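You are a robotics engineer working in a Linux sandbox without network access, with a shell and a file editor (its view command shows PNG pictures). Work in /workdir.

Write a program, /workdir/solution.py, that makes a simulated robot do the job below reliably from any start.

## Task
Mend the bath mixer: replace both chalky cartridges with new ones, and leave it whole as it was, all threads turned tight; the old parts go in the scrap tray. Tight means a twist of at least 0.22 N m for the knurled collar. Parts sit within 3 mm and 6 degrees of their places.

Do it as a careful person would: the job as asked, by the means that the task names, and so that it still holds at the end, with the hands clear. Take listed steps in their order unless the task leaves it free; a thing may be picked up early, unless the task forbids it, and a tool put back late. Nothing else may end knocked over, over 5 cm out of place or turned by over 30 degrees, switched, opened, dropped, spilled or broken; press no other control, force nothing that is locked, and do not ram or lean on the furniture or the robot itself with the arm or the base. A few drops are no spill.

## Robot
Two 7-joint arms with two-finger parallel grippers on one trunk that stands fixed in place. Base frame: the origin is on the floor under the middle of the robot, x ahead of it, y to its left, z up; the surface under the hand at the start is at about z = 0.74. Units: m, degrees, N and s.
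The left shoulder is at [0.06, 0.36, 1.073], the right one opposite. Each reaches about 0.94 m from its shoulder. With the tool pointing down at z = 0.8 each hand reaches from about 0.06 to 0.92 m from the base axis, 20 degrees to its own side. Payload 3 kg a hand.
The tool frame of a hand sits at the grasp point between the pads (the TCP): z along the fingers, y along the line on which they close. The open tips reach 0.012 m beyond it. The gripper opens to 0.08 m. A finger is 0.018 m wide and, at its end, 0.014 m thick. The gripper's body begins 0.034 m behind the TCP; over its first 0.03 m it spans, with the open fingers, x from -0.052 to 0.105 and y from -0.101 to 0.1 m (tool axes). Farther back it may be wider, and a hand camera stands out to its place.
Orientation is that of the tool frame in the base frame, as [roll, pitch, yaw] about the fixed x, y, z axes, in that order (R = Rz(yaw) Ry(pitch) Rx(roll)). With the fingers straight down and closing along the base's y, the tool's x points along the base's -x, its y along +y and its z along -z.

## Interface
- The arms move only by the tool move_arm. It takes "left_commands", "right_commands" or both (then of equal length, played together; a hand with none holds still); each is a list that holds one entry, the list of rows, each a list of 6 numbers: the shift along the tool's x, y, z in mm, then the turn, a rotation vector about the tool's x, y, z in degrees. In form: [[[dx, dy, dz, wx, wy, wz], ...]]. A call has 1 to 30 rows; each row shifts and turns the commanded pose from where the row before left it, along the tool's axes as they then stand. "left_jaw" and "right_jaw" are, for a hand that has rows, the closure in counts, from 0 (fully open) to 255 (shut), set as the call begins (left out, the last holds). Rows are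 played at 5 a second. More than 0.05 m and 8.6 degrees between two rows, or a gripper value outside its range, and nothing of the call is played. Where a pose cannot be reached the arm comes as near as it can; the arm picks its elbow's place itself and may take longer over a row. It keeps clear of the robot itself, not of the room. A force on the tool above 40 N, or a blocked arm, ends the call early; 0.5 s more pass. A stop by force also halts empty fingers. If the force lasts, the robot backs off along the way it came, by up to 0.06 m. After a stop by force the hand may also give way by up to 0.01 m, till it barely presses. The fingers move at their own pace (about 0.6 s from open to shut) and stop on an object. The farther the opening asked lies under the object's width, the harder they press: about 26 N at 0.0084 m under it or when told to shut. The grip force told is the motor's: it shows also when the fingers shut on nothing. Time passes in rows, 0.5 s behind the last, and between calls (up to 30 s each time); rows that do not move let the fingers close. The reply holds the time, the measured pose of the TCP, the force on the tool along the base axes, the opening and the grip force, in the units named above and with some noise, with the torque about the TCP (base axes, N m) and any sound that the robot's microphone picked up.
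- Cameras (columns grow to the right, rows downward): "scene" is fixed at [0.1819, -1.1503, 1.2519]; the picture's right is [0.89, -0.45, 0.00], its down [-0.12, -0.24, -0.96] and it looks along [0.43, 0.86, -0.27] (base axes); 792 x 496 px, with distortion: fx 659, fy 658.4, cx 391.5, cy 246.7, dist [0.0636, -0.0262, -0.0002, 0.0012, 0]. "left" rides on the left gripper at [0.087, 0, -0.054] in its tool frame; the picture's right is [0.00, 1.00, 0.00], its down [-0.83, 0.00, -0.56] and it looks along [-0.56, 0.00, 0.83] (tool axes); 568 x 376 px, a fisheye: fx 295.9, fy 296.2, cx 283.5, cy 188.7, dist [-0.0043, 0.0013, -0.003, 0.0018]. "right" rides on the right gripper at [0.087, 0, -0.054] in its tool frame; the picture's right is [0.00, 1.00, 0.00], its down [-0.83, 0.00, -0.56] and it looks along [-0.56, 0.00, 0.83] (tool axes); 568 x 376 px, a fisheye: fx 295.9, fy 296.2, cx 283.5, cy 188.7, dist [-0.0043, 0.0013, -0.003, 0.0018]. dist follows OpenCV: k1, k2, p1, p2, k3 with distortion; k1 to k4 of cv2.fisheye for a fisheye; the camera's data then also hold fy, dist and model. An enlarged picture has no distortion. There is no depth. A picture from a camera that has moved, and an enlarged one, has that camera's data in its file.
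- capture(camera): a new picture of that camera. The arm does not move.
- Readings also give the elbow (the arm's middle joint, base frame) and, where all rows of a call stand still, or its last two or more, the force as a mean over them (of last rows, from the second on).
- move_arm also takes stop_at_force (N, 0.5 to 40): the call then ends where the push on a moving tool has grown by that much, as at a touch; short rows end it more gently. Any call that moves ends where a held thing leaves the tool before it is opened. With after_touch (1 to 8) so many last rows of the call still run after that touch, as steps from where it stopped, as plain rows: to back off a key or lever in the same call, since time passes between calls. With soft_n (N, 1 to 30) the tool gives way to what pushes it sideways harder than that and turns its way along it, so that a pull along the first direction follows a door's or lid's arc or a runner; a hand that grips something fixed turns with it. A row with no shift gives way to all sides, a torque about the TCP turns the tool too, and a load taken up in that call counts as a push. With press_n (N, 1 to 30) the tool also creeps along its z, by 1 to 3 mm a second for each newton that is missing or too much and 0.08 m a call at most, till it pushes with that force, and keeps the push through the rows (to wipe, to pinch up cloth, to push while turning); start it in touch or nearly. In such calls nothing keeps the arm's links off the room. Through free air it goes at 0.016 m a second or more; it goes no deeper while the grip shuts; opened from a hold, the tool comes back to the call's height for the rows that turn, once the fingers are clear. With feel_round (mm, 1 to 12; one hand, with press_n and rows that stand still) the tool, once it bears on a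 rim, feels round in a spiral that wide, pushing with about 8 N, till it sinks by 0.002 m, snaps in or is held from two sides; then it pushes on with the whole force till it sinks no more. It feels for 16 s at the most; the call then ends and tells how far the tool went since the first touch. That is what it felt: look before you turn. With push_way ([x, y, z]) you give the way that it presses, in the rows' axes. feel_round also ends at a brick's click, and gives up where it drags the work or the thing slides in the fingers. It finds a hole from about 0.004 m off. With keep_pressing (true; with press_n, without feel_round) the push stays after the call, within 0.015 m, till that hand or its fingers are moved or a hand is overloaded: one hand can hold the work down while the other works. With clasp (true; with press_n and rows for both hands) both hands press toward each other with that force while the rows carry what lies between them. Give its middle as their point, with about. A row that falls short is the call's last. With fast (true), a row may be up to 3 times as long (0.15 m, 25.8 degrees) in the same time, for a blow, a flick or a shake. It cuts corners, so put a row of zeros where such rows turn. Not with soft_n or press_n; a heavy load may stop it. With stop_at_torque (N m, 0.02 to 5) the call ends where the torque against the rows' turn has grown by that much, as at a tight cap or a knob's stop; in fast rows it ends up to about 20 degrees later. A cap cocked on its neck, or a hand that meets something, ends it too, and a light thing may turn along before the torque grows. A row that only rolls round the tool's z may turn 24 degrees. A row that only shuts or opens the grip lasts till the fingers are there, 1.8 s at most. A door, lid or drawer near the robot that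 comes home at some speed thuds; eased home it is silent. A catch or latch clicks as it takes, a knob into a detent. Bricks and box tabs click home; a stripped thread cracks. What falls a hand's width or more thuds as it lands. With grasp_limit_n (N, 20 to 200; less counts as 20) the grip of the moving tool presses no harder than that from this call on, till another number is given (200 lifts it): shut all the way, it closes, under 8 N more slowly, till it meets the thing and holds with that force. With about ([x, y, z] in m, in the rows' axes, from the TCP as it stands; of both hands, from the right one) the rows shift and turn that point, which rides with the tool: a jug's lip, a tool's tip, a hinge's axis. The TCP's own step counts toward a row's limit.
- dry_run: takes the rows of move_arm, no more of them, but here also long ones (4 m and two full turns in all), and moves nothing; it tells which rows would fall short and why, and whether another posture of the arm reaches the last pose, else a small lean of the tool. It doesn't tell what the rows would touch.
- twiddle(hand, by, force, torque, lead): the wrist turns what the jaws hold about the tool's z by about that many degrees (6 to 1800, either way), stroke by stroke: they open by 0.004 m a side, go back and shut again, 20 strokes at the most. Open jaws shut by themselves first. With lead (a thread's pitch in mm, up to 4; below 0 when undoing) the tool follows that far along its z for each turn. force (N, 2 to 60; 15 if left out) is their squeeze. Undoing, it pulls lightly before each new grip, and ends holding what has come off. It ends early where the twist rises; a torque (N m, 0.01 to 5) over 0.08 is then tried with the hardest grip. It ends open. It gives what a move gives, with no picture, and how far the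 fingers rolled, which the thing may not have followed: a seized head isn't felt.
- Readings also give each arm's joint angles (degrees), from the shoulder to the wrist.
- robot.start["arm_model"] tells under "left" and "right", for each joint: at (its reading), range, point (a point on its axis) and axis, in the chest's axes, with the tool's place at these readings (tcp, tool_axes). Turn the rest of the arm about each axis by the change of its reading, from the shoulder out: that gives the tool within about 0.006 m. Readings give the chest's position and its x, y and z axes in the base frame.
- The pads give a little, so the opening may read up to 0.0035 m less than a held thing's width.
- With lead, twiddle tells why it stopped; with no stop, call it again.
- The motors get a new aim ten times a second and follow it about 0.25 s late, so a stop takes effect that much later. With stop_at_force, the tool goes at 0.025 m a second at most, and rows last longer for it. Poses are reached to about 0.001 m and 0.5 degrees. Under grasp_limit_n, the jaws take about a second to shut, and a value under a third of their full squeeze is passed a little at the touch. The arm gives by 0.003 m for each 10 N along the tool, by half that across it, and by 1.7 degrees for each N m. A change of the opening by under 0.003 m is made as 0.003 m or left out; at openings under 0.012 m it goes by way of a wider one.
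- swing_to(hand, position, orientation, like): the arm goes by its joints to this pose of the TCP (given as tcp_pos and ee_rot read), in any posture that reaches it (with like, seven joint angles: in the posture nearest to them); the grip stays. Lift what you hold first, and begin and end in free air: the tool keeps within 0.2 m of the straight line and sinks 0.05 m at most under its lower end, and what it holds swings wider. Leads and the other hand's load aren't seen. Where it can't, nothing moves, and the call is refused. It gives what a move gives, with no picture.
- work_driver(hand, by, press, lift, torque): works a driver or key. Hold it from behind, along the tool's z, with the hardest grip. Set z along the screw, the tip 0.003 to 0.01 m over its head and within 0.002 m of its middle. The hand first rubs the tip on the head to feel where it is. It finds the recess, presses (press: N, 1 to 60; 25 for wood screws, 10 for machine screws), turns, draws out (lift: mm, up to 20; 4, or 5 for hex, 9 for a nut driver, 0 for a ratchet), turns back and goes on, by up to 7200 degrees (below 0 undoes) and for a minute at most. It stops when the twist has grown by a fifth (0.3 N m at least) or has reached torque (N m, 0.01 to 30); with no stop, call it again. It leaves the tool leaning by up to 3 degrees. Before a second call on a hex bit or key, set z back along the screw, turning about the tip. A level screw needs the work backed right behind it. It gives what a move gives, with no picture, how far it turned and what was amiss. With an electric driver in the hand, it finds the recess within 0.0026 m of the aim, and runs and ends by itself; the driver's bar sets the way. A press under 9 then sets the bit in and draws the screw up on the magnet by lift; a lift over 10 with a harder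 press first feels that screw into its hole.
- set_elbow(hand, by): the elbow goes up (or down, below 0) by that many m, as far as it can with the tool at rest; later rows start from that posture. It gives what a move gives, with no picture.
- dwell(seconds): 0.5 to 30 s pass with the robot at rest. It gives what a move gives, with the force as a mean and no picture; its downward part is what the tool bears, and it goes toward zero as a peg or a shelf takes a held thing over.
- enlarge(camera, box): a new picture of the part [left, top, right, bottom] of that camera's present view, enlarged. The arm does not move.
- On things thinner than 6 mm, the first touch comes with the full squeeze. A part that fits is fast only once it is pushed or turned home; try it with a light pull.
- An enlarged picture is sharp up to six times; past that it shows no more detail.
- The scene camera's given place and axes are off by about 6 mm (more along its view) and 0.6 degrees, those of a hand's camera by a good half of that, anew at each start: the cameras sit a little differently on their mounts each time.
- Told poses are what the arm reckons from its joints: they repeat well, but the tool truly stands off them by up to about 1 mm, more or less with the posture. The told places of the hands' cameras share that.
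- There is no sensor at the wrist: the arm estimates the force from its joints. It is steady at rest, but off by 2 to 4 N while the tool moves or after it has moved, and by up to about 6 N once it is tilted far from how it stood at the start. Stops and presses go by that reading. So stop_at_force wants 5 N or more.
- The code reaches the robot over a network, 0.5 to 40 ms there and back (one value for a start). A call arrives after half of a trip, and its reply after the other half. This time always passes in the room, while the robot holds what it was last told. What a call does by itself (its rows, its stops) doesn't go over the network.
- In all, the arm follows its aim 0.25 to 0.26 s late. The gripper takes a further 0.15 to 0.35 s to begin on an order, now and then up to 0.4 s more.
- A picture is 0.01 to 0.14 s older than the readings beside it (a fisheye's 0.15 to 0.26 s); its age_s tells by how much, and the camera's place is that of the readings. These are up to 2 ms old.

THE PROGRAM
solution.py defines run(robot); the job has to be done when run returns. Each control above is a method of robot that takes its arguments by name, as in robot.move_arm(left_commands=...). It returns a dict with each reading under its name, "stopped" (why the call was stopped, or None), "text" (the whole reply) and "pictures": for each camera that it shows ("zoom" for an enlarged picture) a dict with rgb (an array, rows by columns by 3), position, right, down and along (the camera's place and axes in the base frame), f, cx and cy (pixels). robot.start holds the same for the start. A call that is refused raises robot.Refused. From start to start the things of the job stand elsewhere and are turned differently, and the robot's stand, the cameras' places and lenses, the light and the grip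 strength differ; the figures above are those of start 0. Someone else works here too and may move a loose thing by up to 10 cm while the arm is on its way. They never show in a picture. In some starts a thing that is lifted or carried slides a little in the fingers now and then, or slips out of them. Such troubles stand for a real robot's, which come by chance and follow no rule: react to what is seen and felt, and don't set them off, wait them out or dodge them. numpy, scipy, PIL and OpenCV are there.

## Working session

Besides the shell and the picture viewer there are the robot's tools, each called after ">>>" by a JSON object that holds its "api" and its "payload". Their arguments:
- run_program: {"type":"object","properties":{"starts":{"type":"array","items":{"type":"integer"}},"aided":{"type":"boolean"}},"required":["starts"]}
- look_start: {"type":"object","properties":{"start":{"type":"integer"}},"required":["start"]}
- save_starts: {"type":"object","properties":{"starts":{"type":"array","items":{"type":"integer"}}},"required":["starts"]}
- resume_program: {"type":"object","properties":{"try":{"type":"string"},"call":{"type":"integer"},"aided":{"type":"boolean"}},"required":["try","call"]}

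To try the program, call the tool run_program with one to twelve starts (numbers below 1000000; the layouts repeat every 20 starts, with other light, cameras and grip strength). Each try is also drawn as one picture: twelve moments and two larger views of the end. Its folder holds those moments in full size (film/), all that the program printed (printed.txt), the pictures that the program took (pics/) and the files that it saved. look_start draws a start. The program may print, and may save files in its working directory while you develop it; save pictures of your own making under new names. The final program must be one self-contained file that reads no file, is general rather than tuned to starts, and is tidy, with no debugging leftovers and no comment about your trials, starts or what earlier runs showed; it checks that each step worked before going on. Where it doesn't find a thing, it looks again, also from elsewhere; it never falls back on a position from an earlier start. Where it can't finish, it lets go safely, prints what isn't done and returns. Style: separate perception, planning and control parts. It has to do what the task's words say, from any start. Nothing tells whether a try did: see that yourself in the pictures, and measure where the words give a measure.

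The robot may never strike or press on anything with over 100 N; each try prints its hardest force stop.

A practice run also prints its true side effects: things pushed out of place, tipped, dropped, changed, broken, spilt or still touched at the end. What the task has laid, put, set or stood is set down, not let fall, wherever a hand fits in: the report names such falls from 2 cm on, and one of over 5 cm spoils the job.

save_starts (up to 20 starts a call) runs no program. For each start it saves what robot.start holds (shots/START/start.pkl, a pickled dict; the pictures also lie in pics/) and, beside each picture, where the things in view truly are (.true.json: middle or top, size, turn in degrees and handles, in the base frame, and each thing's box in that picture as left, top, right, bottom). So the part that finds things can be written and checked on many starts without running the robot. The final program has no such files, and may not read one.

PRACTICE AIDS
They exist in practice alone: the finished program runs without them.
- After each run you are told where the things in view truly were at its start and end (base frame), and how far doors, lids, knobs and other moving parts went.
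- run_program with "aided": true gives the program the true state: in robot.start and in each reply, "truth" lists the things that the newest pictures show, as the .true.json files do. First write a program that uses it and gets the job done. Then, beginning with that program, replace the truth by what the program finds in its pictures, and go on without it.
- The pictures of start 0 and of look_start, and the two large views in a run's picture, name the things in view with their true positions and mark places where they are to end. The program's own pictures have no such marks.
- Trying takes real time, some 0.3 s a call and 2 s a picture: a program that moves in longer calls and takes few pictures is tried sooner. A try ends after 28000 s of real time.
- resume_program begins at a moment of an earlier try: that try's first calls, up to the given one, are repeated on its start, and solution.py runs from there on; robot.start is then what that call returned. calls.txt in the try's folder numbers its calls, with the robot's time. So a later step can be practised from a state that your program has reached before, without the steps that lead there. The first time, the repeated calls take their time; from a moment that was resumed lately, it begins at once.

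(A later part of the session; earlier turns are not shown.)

```bash
cd /workdir && cat src/30_world.py
```

```text
# ======================================================================================================
# Perception: what stands where
# ======================================================================================================

TABLE_HEIGHT = 0.74
WORK_AREA = np.array([[0.25, -0.53], [1.02, 0.56]])


def red(tones):
    return (tones[..., 0] > 0.35) & (tones[..., 1] > -0.5)


def blue(tones):
    return tones[..., 1] - tones[..., 0] > 0.35


def brass(tones):
    return tones[..., 1] < -0.75


def chalky(tones):
    return tones[..., 1] > -0.4


def wooden(tones):
    return (tones[..., 1] < -0.22) & (tones[..., 1] > -0.75)


def black(tones):
    return (tones[..., 2] < np.log(85)) & (np.abs(tones[..., 1]) < 0.3)


def any_colour(tones):
    return np.ones(tones.shape[:-1], bool)


def in_work_area(points):
    return ((points[..., :2] > WORK_AREA[0]) & (points[..., :2] < WORK_AREA[1])).all(axis=-1)


@dataclass(eq=False)
class Thing:
    """A thing, and where it is thought to be: on the table, or with a holder (a tap, the tray, a hand)."""
    name: str
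    kind: Kind
    tint: object = any_colour
    holder: object = None
    local: np.ndarray = None
    lost: bool = True
    rested: np.ndarray = None    # its last pose out of a hand

    @property
    def place(self):
        return self.local if self.holder is None else self.holder.place @ self.local

    @property
    def body(self):
        return Body(self.kind.solids, self.place)

    @property
    def middle(self):
        return apply(self.place, UP * self.kind.height / 2)

    @property
    def tilt(self):
        return angle_between(self.place[:3, 2], UP)

    @property
    def lying(self):
        return 20 < self.tilt < 160

    def note(self, place, holder=None):
        self.local = place if holder is None else inverse(holder.place) @ place
        self.holder, self.lost = holder, False
        if not isinstance(holder, Hand):
            self.rested = place


@dataclass(eq=False)
class Tap(Thing):
    """One side of the mixer, with the parts that it came with and the cartridge that it is to get."""
    old: Thing = None
    collar: Thing = None
    handle: Thing = None
    new: Thing = None
    handle_turn: float = 0.0
    tight: bool = False

    def bears(self, part, highest=None):
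        """Whether the part sits straight on this tap, at its seat or at least no higher than that."""
        if part is None or part.lost or part.holder is not self:
            return False
        twist = wrap(heading(part.local[:3, 0]) - self.handle_turn, part.kind.period) if part.kind.period else 0
        return part.local[2, 3] < (highest or part.kind.seat + 3 * MM) and part.tilt < 4 and abs(twist) < 4


class World:
    """All that is known of the table and the things on it."""

    def __init__(self):
        self.table = TABLE_HEIGHT
        self.mixer = self.leaflet = None
        self.strays = []
        self.tray, self.block = Thing("scrap tray", TRAYS, black), Thing("spares block", BLOCKS, wooden)
        self.spares = [Thing("new cartridge", CARTRIDGES, brass) for _ in range(2)]
        self.taps = [Tap(f"{name} tap", PILLARS, old=Thing(f"old {name} cartridge", CARTRIDGES, chalky),
                         collar=Thing(f"{name} collar", COLLARS), handle=Thing(f"{name} handle", HANDLES, tint))
                     for name, tint in (("hot", red), ("cold", blue))]
        self.parts = self.spares + [part for tap in self.taps for part in (tap.old, tap.collar, tap.handle)]
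        self.things = [self.tray, self.block, *self.parts, *self.taps]

    def place_mixer(self, place):
        """Notes the mixer, whole, at that pose."""
        self.mixer = place
        for tap, side in zip(self.taps, (1, -1)):
            tap.note(place @ pose((0, side * TAP_SPACING / 2, 0)))
            for part in (tap.old, tap.collar, tap.handle):
                part.note(lifted(tap.place, part.kind.seat), tap)

    def lose(self, thing):
        """Keeps only where the thing was last."""
        thing.note(thing.place)
        thing.lost = True

    def faults(self):
        """What is not yet as it should be."""
        for tap in self.taps:
            if tap.old.lost or tap.old.holder is not self.tray:
                yield f"The {tap.old.name} is not in the scrap tray."
            for name, part in (("new cartridge", tap.new), ("collar", tap.collar), ("handle", tap.handle)):
                if not tap.bears(part):
                    yield f"The {tap.name} has no {name} in its place."
            if not tap.tight:
                yield f"The {tap.collar.name} has not been tightened."

    def held_by(self, holder):
        return [part for part in self.parts if part.holder is holder and not part.lost]

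    def stack(self, tap):
        """The tap's pillar and the parts on it, as solids."""
        return (*PILLAR, *(Body(part.kind.solids, part.local) for part in self.held_by(tap)))

    def top(self, tap):
        return Body(self.stack(tap), tap.place).skin()[:, 2].max()

    def loose(self):
        """The things that stand free, or may do so."""
        return [thing for thing in self.things
                if thing not in self.taps and (thing.lost or thing.holder in (None, self.tray))]

    def bodies(self, but=()):
        """All that stands on the table or on the mixer."""
        fixtures = (BOARD, self.mixer), (PIPES, self.mixer), (LEAFLET + LEAFLET_STAND, self.leaflet)
        fixed = [Body(solids, place) for solids, place in fixtures if place is not None]
        return fixed + [thing.body for thing in self.things
                        if not thing.lost and thing not in but and not isinstance(thing.holder, Hand)]

    def hazards(self):
        """Room to keep out of: round things that are not made out, and over a tap on which a lost part may hang."""
        lost = [part for part in self.parts if part.lost and part.local is not None]
        return self.strays + [Body(PERCH, tap.place) for tap in self.taps
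                              if any(level_distance(part.middle, tap.middle) < 0.05 for part in lost)]

    def surfaces(self, but=()):
        """The things on which a part may come to rest, each with the height at which it does and its colour."""
        board = [] if self.mixer is None else [(Body(BOARD, self.mixer), 20 * MM, wooden)]
        others = (self.tray, TRAY_FLOOR), (self.block, BLOCKS.height)
        return board + [(thing.body, height, thing.tint) for thing, height in others
                        if not thing.lost and thing not in but]

    def floor(self, position, but=()):
        """The point under that position at which a part would come to rest."""
        position = np.array([*position[:2], self.table])
        heights = [height for body, height, _ in self.surfaces(but) if body.distance(position + UP * MM) < 0]
        return position + UP * max(heights, default=0)


class Camera:
    """A hand's camera."""

    def __init__(self, robot, side, tool):
        self.robot, self.side = robot, side
        self.lens = View(robot.start["pictures"][side])
        self.in_tool = inverse(tool) @ self.lens.told
        self.mount = np.eye(4)
        self.table_tone = None

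    def wide(self):
        return View(self.robot.capture(camera=self.side)["pictures"][self.side], self.mount)

    def close(self, tool, points, margin):
        """An enlarged picture of the points and of `margin` metres round them."""
        camera = tool @ self.in_tool @ self.mount
        pixels = np.clip(self.lens.project(points, camera), 0, self.lens.size)
        spare = margin / np.linalg.norm(points.mean(axis=0) - camera[:3, 3]) * self.lens.focal[0]
        half = np.clip(np.ptp(pixels, axis=0).max() / 2 + spare, self.lens.size[0] / 12, self.lens.size[1] / 2 - 1)
        middle = np.clip((pixels.min(axis=0) + pixels.max(axis=0)) / 2, half, self.lens.size - half)
        box = [int(edge) for edge in (*(middle - half), *(middle + half))]
        return View(self.robot.enlarge(camera=self.side, box=box)["pictures"]["zoom"], self.mount)

    def calibrate(self, sightings, foot, doubt):
        """Works out the camera's mount from views of a tap, and tells where the tap's foot truly is.

        The foot is known to within `doubt` mm across the table.
        """
        marks = np.array([[0, 0, 60], [0, 0, 95], [0, 0, 130]]) * MM
        doubts = np.array([3, 3, 3, 0.3, 0.3, 0.3, doubt, doubt, 0.8])

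        def misfit(values):
            mount, points = nudge(values[:6]), foot + values[6:] * MM + marks
            errors = [apply(inverse(view.told @ mount), points) - apply(inverse(view.place) @ place, marks)
                      for view, place in sightings]
            return np.r_[np.ravel(errors) / (0.8 * MM), values / doubts]

        values = least_squares(misfit, np.zeros(9), loss="soft_l1").x
        self.mount = nudge(values[:6])
        return foot + values[6:] * MM

    def not_table(self, view, world):
        """Two masks of a wide picture: the work area, and the pixels in it that have not the table's colour."""
        area = in_work_area(view.on_level(view.pixels, world.table))
        area &= (view.rays(view.pixels) @ view.place[:3, 2] > np.cos(np.radians(58)))
        if self.table_tone is None:
            self.table_tone = np.median(view.tones[area], axis=0)
        off = view.tones - self.table_tone
        return area, area & ((np.hypot(off[..., 0], off[..., 1]) > 0.12) | (off[..., 2] < -0.85))


def blobs(view, mask, height):
    """The middles, at that height, and the areas of the mask's patches that have a sharp edge."""
    mask = cv2.morphologyEx(mask.astype(np.uint8), cv2.MORPH_OPEN, disc(1))
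    count, labels, stats, centres = cv2.connectedComponentsWithStats(mask)
    rim = mask > cv2.erode(mask, disc(1))
    sharp = cv2.dilate((np.hypot(*view.slopes).max(axis=-1) > 2 * FAINT_EDGE).astype(np.uint8), disc(1)) > 0
    sharp_rims, rims = (np.bincount(labels[pixels], minlength=count) for pixels in (rim & sharp, rim))
    sharpness = sharp_rims / np.maximum(rims, 1)
    middles = view.on_level(centres[1:], height)
    return [(middle, area * view.pixel_size(middle) ** 2)
            for middle, area, share in zip(middles, stats[1:, cv2.CC_STAT_AREA], sharpness[1:]) if share > 0.4]


def fit_resting(view, kind, guesses, reach, doubt, blockers):
    """Fits a thing on a level surface; if it lies and does not show plainly, then again from round that fit."""
    first = fit(view, kind.solids, guesses, (reach, reach, 0), doubt, blockers)
    if first.plain or first.support < 0.3 or abs(first.place[2, 2]) > 0.97:
        return first
    middle = apply(first.place, UP * kind.height / 2)
    guesses = [swivelled(spun(first.place, spin), middle, yaw) for spin in (-9, 0, 9) for yaw in (-5, 0, 5)]
    return max(first, fit(view, kind.solids, guesses, (3, 3, 0), doubt, blockers), key=lambda found: found.support)


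class Sight:
    """Finds things with the hands' cameras, and keeps the world up to date.  It moves nothing."""

    def __init__(self, world):
        self.world = world
        self.hunches = {}     # for lost things, where the last look showed something like them
        self.glimpses = {}    # for lost things, the sightings that were not plain enough to go by

    def blockers(self, hand, but=(), clear=()):
        """What may hide something from the hand's camera, leaving out some things and some solids."""
        held = [part.body for part in self.world.held_by(hand) if part not in but]
        bodies = [Body(jaws(hand.width), hand.place), *held, *self.world.bodies(but)]
        return [body for body in bodies if body.solids not in clear]

    @staticmethod
    def has_its_colour(view, thing, place, blockers):
        if not thing.kind.marks:
            return True
        marks = Body(thing.kind.marks, place).skin(3 * MM)
        marks = marks[view.shows(view.project(marks))]
        marks = marks[facing(marks, view.eye, Body(thing.kind.solids, place)) & unhidden(marks, view.eye, blockers)]
        return len(marks) < 10 or thing.tint(view.sample(view.tones, view.project(marks))).mean() > 0.4

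    def could_be(self, view, thing, place, blockers):
        """Whether the thing has its colour at that pose, and is not sunk into something else."""
        skin = Body(thing.kind.solids, place).skin()
        overlap = sum(body.contains(skin, 2 * MM).mean() for body in blockers)
        return overlap < 0.1 and self.has_its_colour(view, thing, place, blockers)

    def convinces(self, view, thing, sighting):
        """Whether a sighting is plain, or shows the same as a faint one from elsewhere; keeps it in mind if not."""
        if not sighting.good:
            return False
        ends, earlier = apply(sighting.place, np.outer([0, thing.kind.height], UP)), self.glimpses.pop(thing, [])
        if sighting.plain or any(np.linalg.norm(view.eye - eye) > 0.04 and np.abs(ends - other).max() < 7 * MM
                                 for eye, other in earlier):
            return True
        self.glimpses[thing] = [*earlier, (view.eye, ends)]
        return False

    def find_mixer(self, hand, view):
        """Looks for a red cap with a blue one at the taps' spacing, and checks the whole shape there."""
        world, height = self.world, HANDLES.seat + HANDLES.height
        blueness = cv2.GaussianBlur(view.tones[..., 1] - view.tones[..., 0], (0, 0), 2)
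        yaws, candidates = np.arange(0, 360, 2), []
        for cap, area in blobs(view, red(view.tones), world.table + height):
            if in_work_area(cap) and 100e-6 < area < 900e-6:
                places = [pose(cap - UP * height, turn("z", yaw)) @ pose((0, -TAP_SPACING / 2, 0)) for yaw in yaws]
                others = view.project([apply(place, (0, -TAP_SPACING / 2, height)) for place in places])
                merits = view.sample(blueness, others) * view.shows(others)
                candidates.append((merits.max() + min(area / 400e-6, 1), places[merits.argmax()]))
        whole = (*BOARD, *PIPES, *(Body(kind.solids, pose((0, side * TAP_SPACING / 2, kind.seat)))
                                   for side in (1, -1) for kind in (PILLARS, COLLARS, HANDLES)))
        for _, place in sorted(candidates, key=lambda candidate: -candidate[0])[:3]:
            close = hand.camera.close(hand.place, Body(whole, place).skin(20 * MM), 15 * MM)
            guesses = [spun(place, yaw) for yaw in (-6, -3, 0, 3, 6)]
            sighting = fit(close, whole, guesses, (14, 14, 0), (5, 5, 3, 0.3, 0.3, 3), self.blockers(hand))
            if sighting.good:
                yaw = heading(sighting.place[:3, 0])
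                world.place_mixer(pose([*sighting.place[:2, 3], world.table], turn("z", yaw)))
                return

    def find_leaflet(self, hand, view):
        """Looks for a large white patch with a straight front edge of the leaflet's width."""
        world = self.world
        white = hand.camera.not_table(view, world)[1] & chalky(view.tones) & ~black(view.tones)
        white &= ~view.silhouette(self.blockers(hand), 3)
        white = cv2.morphologyEx(white.astype(np.uint8), cv2.MORPH_OPEN, disc(2))
        _, labels, stats, _ = cv2.connectedComponentsWithStats(white)
        areas = stats[:, cv2.CC_STAT_AREA] * (np.arange(len(stats)) > 0)
        if areas.max() < 500:
            return
        patch = view.on_level(view.pixels[areas[labels] > 0.15 * areas.max()], world.table)
        hull = cv2.approxPolyDP(cv2.convexHull(patch[:, :2].astype(np.float32)), 0.01, True)[:, 0]
        guesses = []
        for start, end in zip(hull, np.roll(hull, -1, axis=0)):
            place = pose([*(start + end) / 2, world.table], turn("z", heading(end - start) + 90))
            if np.linalg.norm(end - start) > 0.25 and apply(inverse(place), view.eye)[0] < 0:
                guesses += [spun(place, yaw) @ pose((0, shift, 0)) for yaw in (-2, 0, 2) for shift in (-0.05, 0, 0.05)]
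        if guesses:
            sighting = fit(view, LEAFLET, guesses, (25, 25, 0), (8, 8, 1, 0.2, 0.5, 2), self.blockers(hand))
            world.leaflet = sighting.place if sighting.good else None

    def recognise(self, hand, thing, spot):
        """The best that an enlarged picture shows of the thing near that spot: standing, lying or leaning."""
        world, kind = self.world, thing.kind
        floor = world.floor(spot, [thing])
        view = hand.camera.close(hand.place, Body(kind.solids, kind.resting(floor)).skin(), 35 * MM)
        blockers = self.blockers(hand, [thing], clear=[TRAY])
        cases = [(floor, [(0, 0)], 0.5)] + [(floor, kind.falls, 4)] * bool(kind.falls)
        near = [body for body in world.bodies([thing]) if body.distance(floor + UP * 10 * MM) < 30 * MM]
        if kind.falls and near:
            leans = [(tilt, kind.period / 2) for tilt in (22, 45, 67, 112, 135, 157)]
            cases += [(floor * [1, 1, 0] + UP * world.table, leans, 9)]
        best, around = Sighting(), np.arange(0, 360, min(12, 0.5 / kind.height))
        for ground, ways, tilt_doubt in cases:
            guesses = [kind.resting(ground, yaw, tilt, spin) for tilt, spin in ways
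                       for yaw in (around if tilt % 180 else np.arange(0, kind.period or 1, 7.5))]
            doubt = 4, 4, max(1.5, tilt_doubt / 2), tilt_doubt, tilt_doubt, 5
            sighting = fit_resting(view, kind, guesses, 22, doubt, blockers)
            if sighting.support > best.support and self.could_be(view, thing, sighting.place, blockers):
                best = sighting
            if best.plain:
                break
        return best

    def note_resting(self, thing, place):
        """Notes the thing at that pose, but square on what it rests on if it is nearly so."""
        tray = self.world.tray
        if abs(place[2, 2]) > np.cos(np.radians(3)):
            place = pose(place[:3, 3], turn_onto(place[:3, 2], UP * np.sign(place[2, 2])) @ place[:3, :3])
        thing.note(place)
        gap = thing.body.skin()[:, 2].min() - self.world.floor(thing.middle, [thing])[2]
        in_tray = (thing is not tray and not tray.lost
                   and tray.body.distance(np.r_[thing.middle[:2], tray.middle[2]]) < -5 * MM)
        thing.note(lifted(place, -gap if abs(gap) < 6 * MM else 0.0), tray if in_tray else None)

    def take_stock(self, hand):
        """Compares a wide picture with the world, and looks closer where they differ."""
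        world, view, self.hunches = self.world, hand.camera.wide(), {}
        if world.mixer is None:
            self.find_mixer(hand, view)
        if world.mixer is None:
            return
        if world.leaflet is None:
            self.find_leaflet(hand, view)
        area, covered = hand.camera.not_table(view, world)

        def in_sight(but=()):
            return area & ~view.silhouette(self.blockers(hand, but), 5)

        def strange():
            return [spot for spot, size in blobs(view, covered & in_sight(), world.table + 0.02) if size > 150e-6]

        for thing in world.loose():
            free = in_sight([thing, *world.held_by(thing)])
            if not thing.lost:
                own = view.silhouette([thing.body])
                framed = view.shows(view.project(thing.body.skin(20 * MM))).all()
                gone = framed and (own & free).sum() > 0.6 * own.sum() > 0 and covered[own & free].mean() < 0.2
                if not gone and not any(level_distance(spot, thing.middle) < 0.17 for spot in strange()):
                    continue
                thing.lost = gone
            self.search(hand, view, thing, self.likely_spots(hand, view, thing, covered, free))
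        world.strays = [stray for stray in world.strays if not (view.silhouette([stray]) & in_sight()).any()]
        world.strays += [Body(STRAY, pose([*spot[:2], world.table])) for spot in strange()]

    def likely_spots(self, hand, view, thing, covered, free):
        """Where a wide picture has patches of the thing's size and colour, nearest to its last place first."""
        world, kind = self.world, thing.kind
        masks = [(covered & free, 0.0)]
        if thing.lost and thing in world.parts:
            bare = covered & ~view.silhouette(self.blockers(hand, clear=[BOARD, TRAY, BLOCK]), 3)
            masks += [(bare & view.silhouette([body], 5) & ~tint(view.tones), height)
                      for body, height, tint in world.surfaces()]
        size = np.prod(np.sort(np.ptp(Body(kind.solids, np.eye(4)).skin(), axis=0))[1:])
        tinted = True if kind is HANDLES else thing.tint(view.tones)
        spots = [spot for mask, height in masks
                 for spot, extent in blobs(view, mask & tinted, world.table + height + kind.height / 3)
                 if 0.05 * size < extent < 2.5 * size]
        return spots if thing.local is None else sorted(spots, key=lambda spot: level_distance(spot, thing.middle))

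    def search(self, hand, view, thing, spots):
        """Looks closer for the thing at the first few of these spots of a wide picture."""
        best, tried, most = Sighting(), [], 4 if thing.lost else 2
        for spot in spots:
            if not best.plain and len(tried) < most and all(level_distance(spot, other) > 0.015 for other in tried):
                tried.append(spot)
                best = max(best, self.recognise(hand, thing, spot), key=lambda sighting: sighting.support)
        if self.convinces(view, thing, best):
            self.note_resting(thing, best.place)
        elif thing.lost and best.support > 0.27:
            self.hunches[thing] = apply(best.place, UP * thing.kind.height / 2)

    def fit_tap(self, hand, view, tap, reach=(5, 5, 0)):
        """Finds the tap, with all that is on it, in an enlarged picture."""
        world = self.world
        guess = pose([*tap.place[:2, 3], world.table], tap.place[:3, :3])
        return fit(view, world.stack(tap), [guess], reach, (3, 3, 0.8 + reach[2] / 3, 0.3, 0.3, 3),
                   self.blockers(hand, [tap, *world.held_by(tap)]), pivot=lifted(guess, COLLARS.entry))

    def note_tap(self, tap, sighting):
        tap.note(pose(apply(sighting.place, UP * COLLARS.entry) - UP * COLLARS.entry, tap.place[:3, :3]))

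    def check(self, hand, thing):
        """Whether an enlarged picture shows the thing about where it is thought to be; notes just where."""
        if thing.holder in self.world.taps:
            return self.check_on_tap(hand, thing, thing.holder)
        view = hand.camera.close(hand.place, thing.body.skin(), 20 * MM)
        blockers = self.blockers(hand, [thing, *self.world.held_by(thing)], clear=[TRAY])
        level = abs(wrap(thing.tilt, 180)) < 3
        turns = range(-42, 43, 6) if thing.kind.period or not level else (0,)
        guesses = [swivelled(thing.place, thing.middle, yaw) for yaw in turns]
        doubt = (3, 3, 0.8, 0.4, 0.4, 4) if level else (3, 3, 1.5, 4, 4, 4)
        sighting = fit_resting(view, thing.kind, guesses, 12, doubt, blockers)
        found = sighting.good and (not level or self.has_its_colour(view, thing, sighting.place, blockers))
        if found:
            self.note_resting(thing, sighting.place)
        return found

    def check_on_tap(self, hand, part, tap):
        """Whether an enlarged picture shows the part on the tap; notes at what height."""
        guess = part.local if part.holder is tap else pose(UP * (part.kind.seat + 11 * MM), turn("z", tap.handle_turn))
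        points = Body((*self.world.stack(tap), Body(part.kind.solids, guess)), tap.place).skin()
        upper = points[points[:, 2] > tap.place[2, 3] + 50 * MM]
        view = hand.camera.close(hand.place, upper, (30 if part.lost else 8) * MM)
        sighting = self.fit_tap(hand, view, tap)
        if sighting.good:
            self.note_tap(tap, sighting)
        blockers = self.blockers(hand, [part])
        centred = tap.place @ pose(UP * guess[2, 3], turn("z", heading(guess[:3, 0])))
        guesses = [spun(centred, yaw) for yaw in (np.arange(-45, 45, 7.5) if part.kind.period else [0])]
        sighting = fit(view, part.kind.solids, guesses, (0, 0, 12), (0.3, 0.3, 2, 1, 1, 4), blockers)
        if sighting.support < 0.55:
            tilts = [turn("z", way) @ turn("y", tilt) @ turn("z", -way) for tilt in (6, 16, 26, 36, 46)
                     for way in np.linspace(0, 360, int(4 + 10 * tilt * part.kind.height), endpoint=False)]
            perch = apply(tap.place, UP * max(guess[2, 3], part.kind.seat + 22 * MM))
            guesses = [pose(perch, tilt @ upright[:3, :3]) for upright in guesses[::3] for tilt in tilts]
            askew = fit(view, part.kind.solids, guesses, (8, 8, 18), (2, 2, 2, 5, 5, 5), blockers)
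            sighting = askew if askew.support > sighting.support + 0.05 else sighting
        on_top = apply(inverse(tap.place) @ sighting.place, UP * part.kind.height / 2)[2] > COLLARS.seat + 5 * MM
        found = sighting.good and on_top and self.could_be(view, part, sighting.place, blockers)
        found = found and (not part.lost or self.convinces(view, part, sighting))
        if found:
            part.note(sighting.place, tap)
        return found

    def check_grip(self, hand, part, tap=None):
        """Whether the part shows in the fingers; notes how it sits there, and where the tap under it is."""
        points = part.body.skin()
        if tap is not None:
            points = np.vstack([points, lifted(tap.place, 55 * MM)[:3, 3] + lattice([-0.02, 0.02], [-0.02, 0.02], [0])])
        view = hand.camera.close(hand.place, points, 8 * MM)
        blockers = self.blockers(hand, [part])
        rotation = turn_onto(part.local[:3, 2], part.local[:3, 2] * [1, 0, 1]) @ part.local[:3, :3]
        centred = pose(part.local[:3, 3] * [1, 0, 1], rotation)
        sighting = Sighting()
        for pitches, reach in (((0,), (3, 1.2, 3)), (range(-48, 49, 6), (14, 0, 22))):
            if sighting.support < 0.55:
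                guesses = [hand.place @ pose(rotation=turn("y", pitch)) @ centred for pitch in pitches]
                other = fit(view, part.kind.solids, guesses, reach, (3, 0.7, 3, 1, 4, 4), blockers, pivot=hand.place)
                sighting = other if other.support > sighting.support + 0.03 else sighting
        if sighting.support < 0.35:
            return False
        part.note(sighting.place, hand)
        if tap is not None:
            sighting = self.fit_tap(hand, view, tap)
            if sighting.good:
                self.note_tap(tap, sighting)
        return True
```

```bash
cd /workdir && cat src/60_job.py
```

```text
# ======================================================================================================
# The job
# ======================================================================================================

LOOK_HEIGHT = 0.06     # how far over its grasp the hand takes its last look at a part
LOOK_OPENING = 0.056   # jaws this wide are out of the camera's way
PITCH = 2.0            # of the collar's thread, in mm
TIGHT = 0.22           # N m
ATTEMPTS = 10          # at moving one part
ROUNDS = 3             # through the whole job

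# The views that cover the table: the spot looked at, the tool's yaw and the camera's distances.
OVERVIEW = ([(spot, 0, [0.48]) for spot in ((0.74, 0.12), (0.74, -0.12), (0.8, 0.34), (0.8, -0.34))]
            + [(spot, 0, [0.42]) for spot in ((0.48, 0.2), (0.48, -0.2), (0.8, 0.1), (0.8, -0.1))]
            + [((0.8, 0.0), yaw, [0.42]) for yaw in (80, -80)])
# The views of a tap: the tool's yaw, its lean and its distance.
TAP_VIEWS = ((0, -15, 0.15), (-55, 0, 0.075), (0, 0, 0.075), (70, 0, 0.075), (140, 0, 0.075), (140, 25, 0.09),
             (70, -20, 0.09))


class Job:
    """The steps of the job, and the skills that they are made of."""

    def __init__(self, robot):
        self.robot, self.world = robot, World()
        self.sight, self.planner = Sight(self.world), Planner(self.world)
        self.hands = [Hand(robot, side) for side in ("left", "right")]

    # ---- Getting about ----

    def nearest_hands(self, position):
        return sorted(self.hands, key=lambda hand: level_distance(hand.reach.shoulder, position))

    def retire(self, hand):
        """Takes the hand up and out of the other's way, with its arm at ease."""
        aside = tool_pose(hand.reach.shoulder * [1, 1.25, 1] + [0.38, 0, 0])
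        if np.linalg.norm(hand.place[:3, 3] - aside[:3, 3]) > 0.02:
            hand.shift(UP * max(0.0, self.world.table + 0.26 - hand.place[2, 3]), 0.03)
            hand.unwind()
            hand.move(aside)
        if hand.twisted:
            hand.untwist()

    def other(self, hand):
        return self.hands[hand is self.hands[0]]

    def make_room(self, hand):
        self.retire(self.other(hand))

    def travel(self, hand, target, opening=None):
        """Goes over the top of all that stands in between, and down to the target."""
        self.make_room(hand)
        turned = angle_between(hand.place[:3, 0], target[:3, 0]) > 3
        if turned or level_distance(hand.place[:3, 3], target[:3, 3]) > 3 * MM:
            *detours, straight = self.planner.routes(hand, target)
            route = next((way for way in detours if hand.can_follow(way[::len(way) // 8 + 1])), straight)
            if route[0][2, 3] > hand.place[2, 3] + 2 * MM:
                self.go(hand, route[0], step=0.02)
            self.go(hand, *route[1:], step=0.03, opening=opening)
        self.go(hand, target, step=0.015, opening=opening)

    def go(self, hand, *poses, **options):
        stopped = hand.move(*poses, **options)
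        self.feel_for_part(hand)
        miss = inverse(poses[-1]) @ hand.place
        if stopped or np.linalg.norm(miss[:3, 3]) > 0.01 or angle_between(miss[:3, 2], UP) > 4:
            raise Trouble(f"the {hand.side} hand {'met something' if stopped else 'fell short'}")

    def feel_for_part(self, hand):
        for part in self.world.held_by(hand):
            if hand.width < 4 * MM:
                self.world.lose(part)
                raise Trouble(f"the {part.name} slipped out")

    def confirm_grip(self, hand, part, tap=None):
        self.feel_for_part(hand)
        if not self.sight.check_grip(hand, part, tap):
            raise Trouble(f"the {part.name} does not show in the fingers")

    # ---- Finding things ----

    def look_at(self, spot, yaw, distances):
        """Takes stock with a camera aimed at that spot of the table, if a hand can get there."""
        leans = (20, 0, -15) if distances[0] < 0.45 else (0, -15)
        for distance, hand, lean in itertools.product(distances, self.nearest_hands(spot), leans):
            tool = self.planner.lookout(hand, spot, yaw, lean, distance)
            if tool is not None and self.can_follow(hand, [tool]):
                self.travel(hand, tool, None if self.world.held_by(hand) else FULL_OPENING)
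                return self.sight.take_stock(hand)

    def tap_views(self, hand, tap):
        """Takes the hand to one pose after another from which it sees the tap."""
        roomy = np.sign(hand.reach.easy_yaw)
        for yaw, lean, distance in TAP_VIEWS:
            tool = backed(tool_pose(apply(tap.place, UP * HANDLES.seat), yaw * roomy, lean), distance)
            if self.planner.is_free(hand, tool) and self.can_follow(hand, [tool]):
                self.travel(hand, tool, FULL_OPENING)
                yield

    def can_follow(self, hand, poses):
        self.make_room(hand)
        return hand.can_follow(poses)

    def seek(self, things, near=None):
        """Looks round a point, if one is given, and then all over the table, and closer at what seems likely."""
        views, followed = [(near, yaw, [0.34]) for yaw in (0, 70, -70) if near is not None] + list(OVERVIEW), []
        while missing := [thing for thing in things if thing.lost]:
            if not views:
                raise Trouble(f"the {missing[0].name} is nowhere to be seen")
            self.look_at(*views.pop(0))
            for spot in (self.sight.hunches[thing] for thing in missing if thing in self.sight.hunches):
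                if all(level_distance(spot, other) > 0.02 for other in followed):
                    followed.append(spot)
                    views[:0] = [(spot, yaw, [0.19, 0.25]) for yaw in (0, 80, -80)]

    def find_again(self, part):
        """Looks for a lost part: on the tap near which it was last, if so, and then on the table."""
        for tap in self.world.taps:
            if level_distance(part.middle, tap.middle) < 0.05:
                hand = self.nearest_hands(tap.middle)[0]
                for _ in itertools.islice(self.tap_views(hand, tap), 1, 4):
                    if self.sight.check_on_tap(hand, part, tap):
                        return
        self.seek([part], part.middle)

    def measure_tap(self, hand, tap, doubt):
        """Looks at the whole tap from several sides, which also tells how the hand's camera is mounted.

        The tap's place is known to within `doubt` mm.  Tells in how many views it showed.
        """
        sightings, foot = [], np.array([*tap.place[:2, 3], self.world.table])
        for _ in self.tap_views(hand, tap):
            view = hand.camera.close(hand.place, Body(self.world.stack(tap), tap.place).skin(), 5 * MM)
            sighting = self.sight.fit_tap(hand, view, tap, reach=(10, 10, 8))
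            if sighting.good:
                sightings.append((view, sighting.place))
                tap.note(pose(hand.camera.calibrate(sightings, foot, doubt), tap.place[:3, :3]))
            if len(sightings) > 2 and self.sight.check_on_tap(hand, tap.handle, tap):
                tap.handle_turn = heading(tap.handle.local[:3, 0])
        return len(sightings)

    # ---- Taking ----

    def free_spots(self, part, hands, upright):
        """A goal on the open table in front of the robot, from which all these hands can take the part."""
        near = np.mean([hand.reach.shoulder for hand in hands], axis=0) * [0, 0.6, 0] + [0.48, 0, 0]
        return self.planner.on_table(part, near, hands, upright)

    def stages(self, part, hand, goal):
        """Where the hand may take the part, by preference.

        That is to its goal; upright to the table, where the hand nearest to the goal can take it afresh;
        or to the other hand, which can turn it over.
        """
        last = self.nearest_hands(goal.places[0][:3, 3])[0]
        return goal, self.free_spots(part, [hand, last], upright=True), self.other(hand)

    def leads_on(self, hold, part, stage):
        """Whether the hand can take the part with that hold, and get it to that stage."""
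        hand, take, grip = hold.hand, hold.tool, inverse(hold.tool) @ part.place
        width = hold.grasp.width if hold.grasp else hold.opening
        if stage in self.hands:
            puts = (tool for tool, _ in self.planner.meetings(hand, part, grip, width, stage))
        else:
            puts = (place @ inverse(grip) for place in self.planner.puts(hand, part, grip, width, stage))
        return any(self.can_follow(hand, [lifted(take, 0.15), take, lifted(take, 0.1), lifted(put, 0.06), put])
                   for put in itertools.islice(puts, 2))

    def plan(self, part, goal):
        """The hold that gets the part to the best stage; failing that, any that gets it out into the open."""
        hands = self.nearest_hands(part.middle)
        for hand in hands:
            if hand.twisted:
                self.retire(hand)
        holds = [list(itertools.islice(self.planner.holds(hand, part), 16)) for hand in hands]
        for stages in zip(*(self.stages(part, hand, goal) for hand in hands)):
            for stage, own in zip(stages, holds):
                for hold in own:
                    if self.leads_on(hold, part, stage):
                        return hold
        for hand in hands:
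            stage = self.free_spots(part, [hand], upright=False)
            for hold in itertools.islice(self.planner.grabs(hand, part), 16):
                if self.leads_on(hold, part, stage):
                    return hold
        for hand in hands:
            for hold in itertools.islice(self.planner.drags(hand, part), 16):
                if self.can_follow(hand, [lifted(hold.tool, 0.15), hold.tool, shifted(hold.tool, hold.drag)]):
                    return hold
        self.world.lose(part)
        raise Trouble(f"no hand finds a way to move the {part.name}")

    def approach(self, hold, part):
        """Brings the open hand over the part and looks whether all is as it was thought to be."""
        hand, before, world, planner = hold.hand, part.place, self.world, self.planner
        if part.holder not in world.taps:
            self.travel(hand, lifted(hold.tool, max(LOOK_HEIGHT, world.table + 0.21 - hold.tool[2, 3])), FULL_OPENING)
            self.sight.take_stock(hand)
            if part.lost or level_distance(part.place[:3, 3], before[:3, 3]) > 0.01:
                raise Trouble(f"the {part.name} has moved")
            for other in world.loose():
                if other is not part and not other.lost and other.body.distance(part.middle) < 0.06:
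                    self.sight.check(hand, other)
        opening = max(hold.opening, LOOK_OPENING)
        rise = planner.relief(planner.with_tap(part, part.holder)).rise(planner.hull(hand, hold.tool, opening), 2)
        self.travel(hand, lifted(hold.tool, max(LOOK_HEIGHT, rise)), opening)
        if not self.sight.check(hand, part):
            world.lose(part)
            raise Trouble(f"the {part.name} has gone")
        if abs(part.tilt - angle_between(before[:3, 2], UP)) > 10:
            raise Trouble(f"the {part.name} is not as it seemed")
        hold.tool = planner.follow(hold.tool, part, before)
        if planner.is_blocked(hold, part):
            raise Trouble(f"something is in the way of the {part.name}")
        self.go(hand, lifted(hold.tool, hand.place[2, 3] - hold.tool[2, 3]), opening=hold.opening)

    def close_on(self, hold, part):
        hand = hold.hand
        self.go(hand, hold.tool, step=0.005, stop_at_force=9)
        hand.align(lambda: hold.tool[:3, 3] - hand.place[:3, 3], 0.7 * MM)
        hand.set_jaws(0.0)
        excess = hand.width - hold.grasp.width if hold.grasp else 0.0
        if hand.width < 4 * MM or not -4 * MM < excess < (10 if part.lying else 3) * MM:
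            hand.set_jaws(hold.opening)
            raise Trouble(f"the fingers missed the {part.name}")

    def pick(self, hold, part):
        """Takes the part off the table or off its tap."""
        hand, tap = hold.hand, part.holder
        self.planner.tried.append(hold.tool)
        self.approach(hold, part)
        self.close_on(hold, part)
        self.planner.tried.clear()
        if tap in self.world.taps:
            if part.kind is COLLARS and hold.grasp and not part.lying and part.local[2, 3] < COLLARS.rest + 3 * MM:
                self.unscrew(hand, tap)
            part.note(part.place, hand)
            self.draw_off(hand, part, tap)
            hand.unwind()
        else:
            part.note(part.place, hand)
            self.go(hand, lifted(hand.place, 0.02), step=0.005)

    def drag(self, hold, part):
        """Presses a fingertip on the part and draws it along; where it ends is still to be seen."""
        hand = hold.hand
        self.planner.tried.append(hold.tool)
        self.approach(hold, part)
        self.go(hand, lifted(hold.tool, 5 * MM), step=0.005, stop_at_force=9)
        hand.press(lambda: 4.5, 9 * MM)
        hand.shift(hold.drag, 4 * MM)
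        hand.shift(UP * LOOK_HEIGHT, 0.012)
        part.note(shifted(part.place, hold.drag))
        self.world.lose(part)

    def draw_off(self, hand, part, tap):
        """Pulls the held part up till it is clear of the tap; lets go if it sticks."""
        if hand.shift(UP * (self.world.top(tap) + 0.012 - part.place[2, 3]), 0.005):
            self.feel_for_part(hand)
            hand.set_jaws(part.kind.grasps[0].width + SPARE_OPENING)
            self.world.lose(part)
            raise Trouble(f"the {part.name} did not come along")

    def unscrew(self, hand, tap):
        """Undoes the collar, and ends holding it."""
        collar, grasp = tap.collar, COLLARS.grasps[0]
        tap.tight = False
        for _ in range(10):
            if "come off" in hand.twiddle(by=-360, force=40, lead=-PITCH, torque=1.5)["text"]:
                collar.note(lifted(tap.place, hand.place[2, 3] - grasp.height - grasp.beyond - tap.place[2, 3]), tap)
                return
            self.regrip(hand, tap)
            start = hand.place[2, 3]
            if collar.local[2, 3] > COLLARS.rest - 0.7 * MM and hand.tug():
                collar.note(lifted(collar.place, hand.place[2, 3] - start), tap)
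                return
        hand.set_jaws(grasp.width + SPARE_OPENING)
        raise Trouble(f"the {collar.name} does not come off")

    def regrip(self, hand, tap):
        """Looks how high the collar has come, and shuts the open fingers on it there."""
        grasp = COLLARS.grasps[0]
        hand.set_jaws(grasp.width + SPARE_OPENING)
        hand.unwind()
        self.sight.check_on_tap(hand, tap.collar, tap)
        tool = tool_pose(apply(tap.collar.place, UP * (grasp.height + grasp.beyond)), hand.reach.split(hand.place)[0])
        self.close_on(Hold(hand, tool, grasp, grasp.width + SPARE_OPENING), tap.collar)

    # ---- Setting down ----

    def put(self, hand, part, goal):
        """Sets the part that the hand holds down at the goal; tells whether the hand found a way to."""
        for place in itertools.islice(self.planner.puts(hand, part, part.local, hand.width, goal), 6):
            tool = place @ inverse(part.local)
            if self.can_follow(hand, [lifted(hand.place, 0.03), lifted(tool, 0.06), tool]):
                self.planner.tried.append(tool)
                if goal.holder in self.world.taps:
                    self.fit_on(hand, part, place, goal.holder)
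                else:
                    self.survey_spot(hand, part, place, goal.holder)
                    self.stand(hand, part, place, goal.holder)
                return True
        return False

    def hand_over(self, giver, part, taker):
        """Lets the other hand take the part by its top; tells whether the two found a way to."""
        grip = part.local
        meetings = itertools.islice(self.planner.meetings(giver, part, grip, giver.width, taker), 12)
        tool, hold = next(((tool, hold) for tool, hold in meetings
                           if self.can_follow(giver, [lifted(giver.place, 0.06), tool, backed(tool, 0.1)])
                           and taker.can_follow([backed(hold.tool, 0.12), hold.tool])), (None, None))
        if hold is None:
            return False
        self.travel(giver, tool)
        self.confirm_grip(giver, part)
        if angle_between(grip[:3, 2], part.local[:3, 2]) > 4 or np.linalg.norm((grip - part.local)[:3, 3]) > 3 * MM:
            raise Trouble(f"the {part.name} has slid in the fingers")
        point = UP * hold.grasp.height
        hold.tool = shifted(hold.tool, apply(part.place, point) - apply(tool @ grip, point))
        try:
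            self.go(taker, lifted(backed(hold.tool, 0.12), 0.05), backed(hold.tool, 0.12), opening=hold.opening)
            self.go(taker, backed(hold.tool, 0.05), step=0.015)
            self.close_on(hold, part)
            giver.set_jaws(giver.width + SPARE_OPENING)
            part.note(part.place, taker)
        finally:
            empty = self.other(part.holder)
            empty.move(backed(empty.place, 0.1), step=0.012)
        return True

    def survey_spot(self, hand, part, place, tray):
        """Carries the part over its spot, and looks whether that is still free, and still in the tray."""
        tool = place @ inverse(part.local)
        self.travel(hand, lifted(tool, CARRY_HEIGHT))
        self.confirm_grip(hand, part)
        self.sight.take_stock(hand)
        if tray is not None and not tray.lost and not self.sight.check(hand, tray):
            self.world.lose(tray)
        crowding = self.planner.crowding(hand, tool, hand.width + SPARE_OPENING, self.planner.relief())
        if crowding == np.inf or not self.planner.has_room(part, place, tray):
            raise Trouble(f"the spot for the {part.name} is no longer fit")

    def carry(self, hand, part, place):
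        """Moves the held part, by a short straight way, to that pose."""
        self.go(hand, place @ inverse(part.local), step=0.01)

    def stand(self, hand, part, place, tray):
        """Sets the part down on the table or in the tray."""
        for _ in range(3):
            self.carry(hand, part, lifted(place, 4 * MM))
            hand.push(lambda: 3.5, 10 * MM)
            self.confirm_grip(hand, part)
            offset = (part.place - place)[:3, 3]
            if angle_between(part.place[:3, 2], place[:3, 2]) < 5 and offset[2] < 3 * MM:
                return self.release(hand, part, shifted(place, offset * [1, 1, 0]), tray)
            self.go(hand, lifted(hand.place, 0.015), step=0.005)
        raise Trouble(f"the {part.name} does not come to stand")

    def lay_down(self, hand, part):
        """Sets the part down by feel on the open table, if possible the way up that it was taken."""
        goal = self.free_spots(part, [hand], upright=False)
        places = itertools.islice(self.planner.puts(hand, part, part.local, hand.width, goal), 8)
        tool = next((tool for tool in (place @ inverse(part.local) for place in places)
                     if self.can_follow(hand, [lifted(hand.place, 0.03), lifted(tool, 0.06), tool])),
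                    tool_pose(goal.places[0][:3, 3] + UP * 0.02))
        self.travel(hand, lifted(tool, 0.04))
        hand.touch_down(0.05)
        self.release(hand, part, part.place, None)

    def fit_on(self, hand, part, place, tap):
        """Slides the part onto its tap and pushes it down."""
        kind, seated, top = part.kind, inverse(tap.place) @ place, self.world.top(tap) - tap.place[2, 3]

        def at(height):
            return lifted(tap.place @ seated, height - kind.rest)

        def height():
            return part.place[2, 3] - tap.place[2, 3]

        def miss():
            return (tap.place[:3, 3] - part.place[:3, 3]) * [1, 1, 0]

        def force():
            return kind.push if height() < kind.entry - 4 * MM else min(kind.push, 15)

        self.travel(hand, at(top + 0.015) @ inverse(part.local))
        for attempt in range(3):
            self.confirm_grip(hand, part, tap)
            self.carry(hand, part, at(top + 0.006))
            if top > kind.entry:
                self.carry(hand, part, at(kind.entry + 0.006))
            self.confirm_grip(hand, part, tap)
            if part.tilt > 1:
                self.carry(hand, part, at(kind.entry + 0.006))
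            hand.align(miss, 0.4 * MM)
            hand.push(force, height() - kind.rest + 5 * MM, miss)
            if attempt and height() > kind.entry - 4 * MM:
                hand.feel_round()
                hand.push(force, height() - kind.rest + 5 * MM, miss)
            self.feel_for_part(hand)
            if height() < kind.rest + 3 * MM:
                return self.release(hand, part, at(kind.rest), tap)
            self.draw_off(hand, part, tap)
        raise Trouble(f"the {part.name} does not go onto the {tap.name}")

    def release(self, hand, part, place, holder):
        """Lets go of the part at that pose, draws back, and looks whether it stays there."""
        hand.set_jaws(hand.width + SPARE_OPENING)
        part.note(place, holder)
        self.planner.tried.clear()
        self.go(hand, lifted(hand.place, 0.03), step=0.01)
        self.go(hand, lifted(hand.place, LOOK_HEIGHT - 0.03), opening=max(hand.width, LOOK_OPENING))
        if not self.sight.check(hand, part):
            self.world.lose(part)
            raise Trouble(f"the {part.name} is not where it was put")

    def advance(self, part, goal):
        """Takes the part, unless a hand has it, and gets it as far toward the goal as that hand can."""
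        square = True
        if part.holder not in self.hands:
            hold = self.plan(part, goal)
            if hold.drag is not None:
                return self.drag(hold, part)
            self.pick(hold, part)
            square = hold.grasp is not None
        hand = part.holder
        self.feel_for_part(hand)
        stages = self.stages(part, hand, goal) if square and self.sight.check_grip(hand, part) else ()
        if not any((self.hand_over if stage in self.hands else self.put)(hand, part, stage) for stage in stages):
            self.lay_down(hand, part)

    def bring(self, part, find_goal, arrived):
        """Moves the part to the goal that find_goal gives, starting afresh where something goes wrong."""
        for _ in range(ATTEMPTS):
            if part.lost:
                self.find_again(part)
            if arrived():
                return
            self.seek([self.world.tray], self.world.tray.middle)
            try:
                self.advance(part, find_goal())
            except Trouble as trouble:
                print(f"Trying again, as {trouble}.")
        if part.lost or not arrived():
            raise Trouble(f"the {part.name} did not get to its place")

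    # ---- The steps ----

    def park(self, part, tap):
        hand = self.nearest_hands(tap.middle)[0]
        near = tap.middle + [-0.2, 0.08 * np.sign(hand.reach.shoulder[1]), 0]
        self.bring(part, lambda: self.planner.on_table(part, near, [hand]), lambda: part.holder is None)

    def scrap(self, part):
        self.bring(part, lambda: self.planner.in_tray(part), lambda: part.holder is self.world.tray)

    def mount(self, part, tap):
        self.bring(part, lambda: self.planner.on_tap(part, tap), lambda: tap.bears(part, part.kind.rest + 2 * MM))

    def tighten(self, tap):
        """Screws the collar down until it bears a good deal more than the twist that is asked for, and stays put."""
        hand, collar = self.nearest_hands(tap.middle)[0], tap.collar
        hold = next(self.planner.holds(hand, collar), None)
        if hold is None:
            raise Trouble(f"the {hand.side} hand has no room at the {collar.name}")
        self.approach(hold, collar)
        self.close_on(hold, collar)
        wrenched = False
        for _ in range(10):
            reply = hand.twiddle(by=360, force=30, lead=PITCH, torque=1.4 * TIGHT)
            resists = "rose" in reply["text"]
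            tap.tight = resists and wrenched and abs(reply["fingers rolled"]) < 15
            if tap.tight:
                break
            self.regrip(hand, tap)
            wrenched = resists and tap.bears(collar)
            if wrenched:
                hand.wrench()
        self.release(hand, collar, collar.place, tap)
        if not tap.tight:
            raise Trouble(f"the {collar.name} does not get tight")

    def survey(self):
        """Finds the mixer, the new cartridges and the tray, and measures the taps."""
        world = self.world
        self.seek([*world.taps, *world.spares, world.tray])
        owners = [self.nearest_hands(tap.middle)[0] for tap in world.taps]
        for hand, tap in zip(owners, world.taps):
            if self.measure_tap(hand, tap, doubt=30) < 3:
                raise Trouble(f"the {tap.name} does not show well")
        for hand in set(self.hands) - set(owners):
            self.measure_tap(hand, min(world.taps, key=lambda tap: level_distance(tap.middle, hand.reach.shoulder)), 1)
        hot, cold = (tap.place[:3, 3] for tap in world.taps)
        world.mixer = pose([*(hot + cold)[:2] / 2, world.table], turn("z", heading(hot - cold) - 90))
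        for tap, spare in zip(world.taps, sorted(world.spares, key=lambda spare: -spare.middle[1])):
            tap.new = spare

    def mend(self):
        """Does, in their order, those steps that are still to do."""
        taps = self.world.taps
        for part in self.world.parts:
            if part.lost:
                self.find_again(part)
        for tap in taps[::-1]:
            if tap.handle.holder is tap and not tap.tight:
                self.park(tap.handle, tap)
        for tap in taps:
            if tap.collar.holder is tap and not tap.bears(tap.new):
                self.park(tap.collar, tap)
        for tap in taps[::-1]:
            self.scrap(tap.old)
        for tap in sorted(taps, key=lambda tap: -tap.new.middle[0]):
            self.mount(tap.new, tap)
        for tap in taps[::-1]:
            self.mount(tap.collar, tap)
            if not tap.tight:
                self.tighten(tap)
        for tap in taps:
            self.mount(tap.handle, tap)

    def inspect(self):
        """Looks once more at the taps and into the tray."""
        world = self.world
        for tap in world.taps[::-1]:
            unseen = [part for part in (tap.handle, tap.collar) if part.holder is tap]
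            hand = self.nearest_hands(tap.middle)[0]
            for _ in itertools.islice(self.tap_views(hand, tap), 3):
                unseen = [part for part in unseen if not self.sight.check_on_tap(hand, part, tap)]
                if not unseen:
                    break
            for part in unseen:
                world.lose(part)
        self.look_at(world.tray.middle, 0, [0.34])

    def let_go(self, hand):
        """Sets down what the hand holds, and takes the hand away."""
        for part in self.world.held_by(hand):
            with contextlib.suppress(Trouble, self.robot.Refused):
                self.lay_down(hand, part)
        for part in self.world.held_by(hand):
            hand.touch_down(hand.place[2, 3] - self.world.table)
            hand.set_jaws(FULL_OPENING)
            self.world.lose(part)
        self.retire(hand)


def run(robot):
    job = Job(robot)
    for _ in range(ROUNDS):
        try:
            if any(tap.new is None for tap in job.world.taps):
                job.survey()
            job.mend()
            job.inspect()
        except (Trouble, robot.Refused) as trouble:
            print(f"Taking stock, as {trouble}.")
        if not any(job.world.faults()):
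            break
    for hand in job.hands:
        job.let_go(hand)
    print("\n".join(job.world.faults()) or "The mixer is mended.")
```

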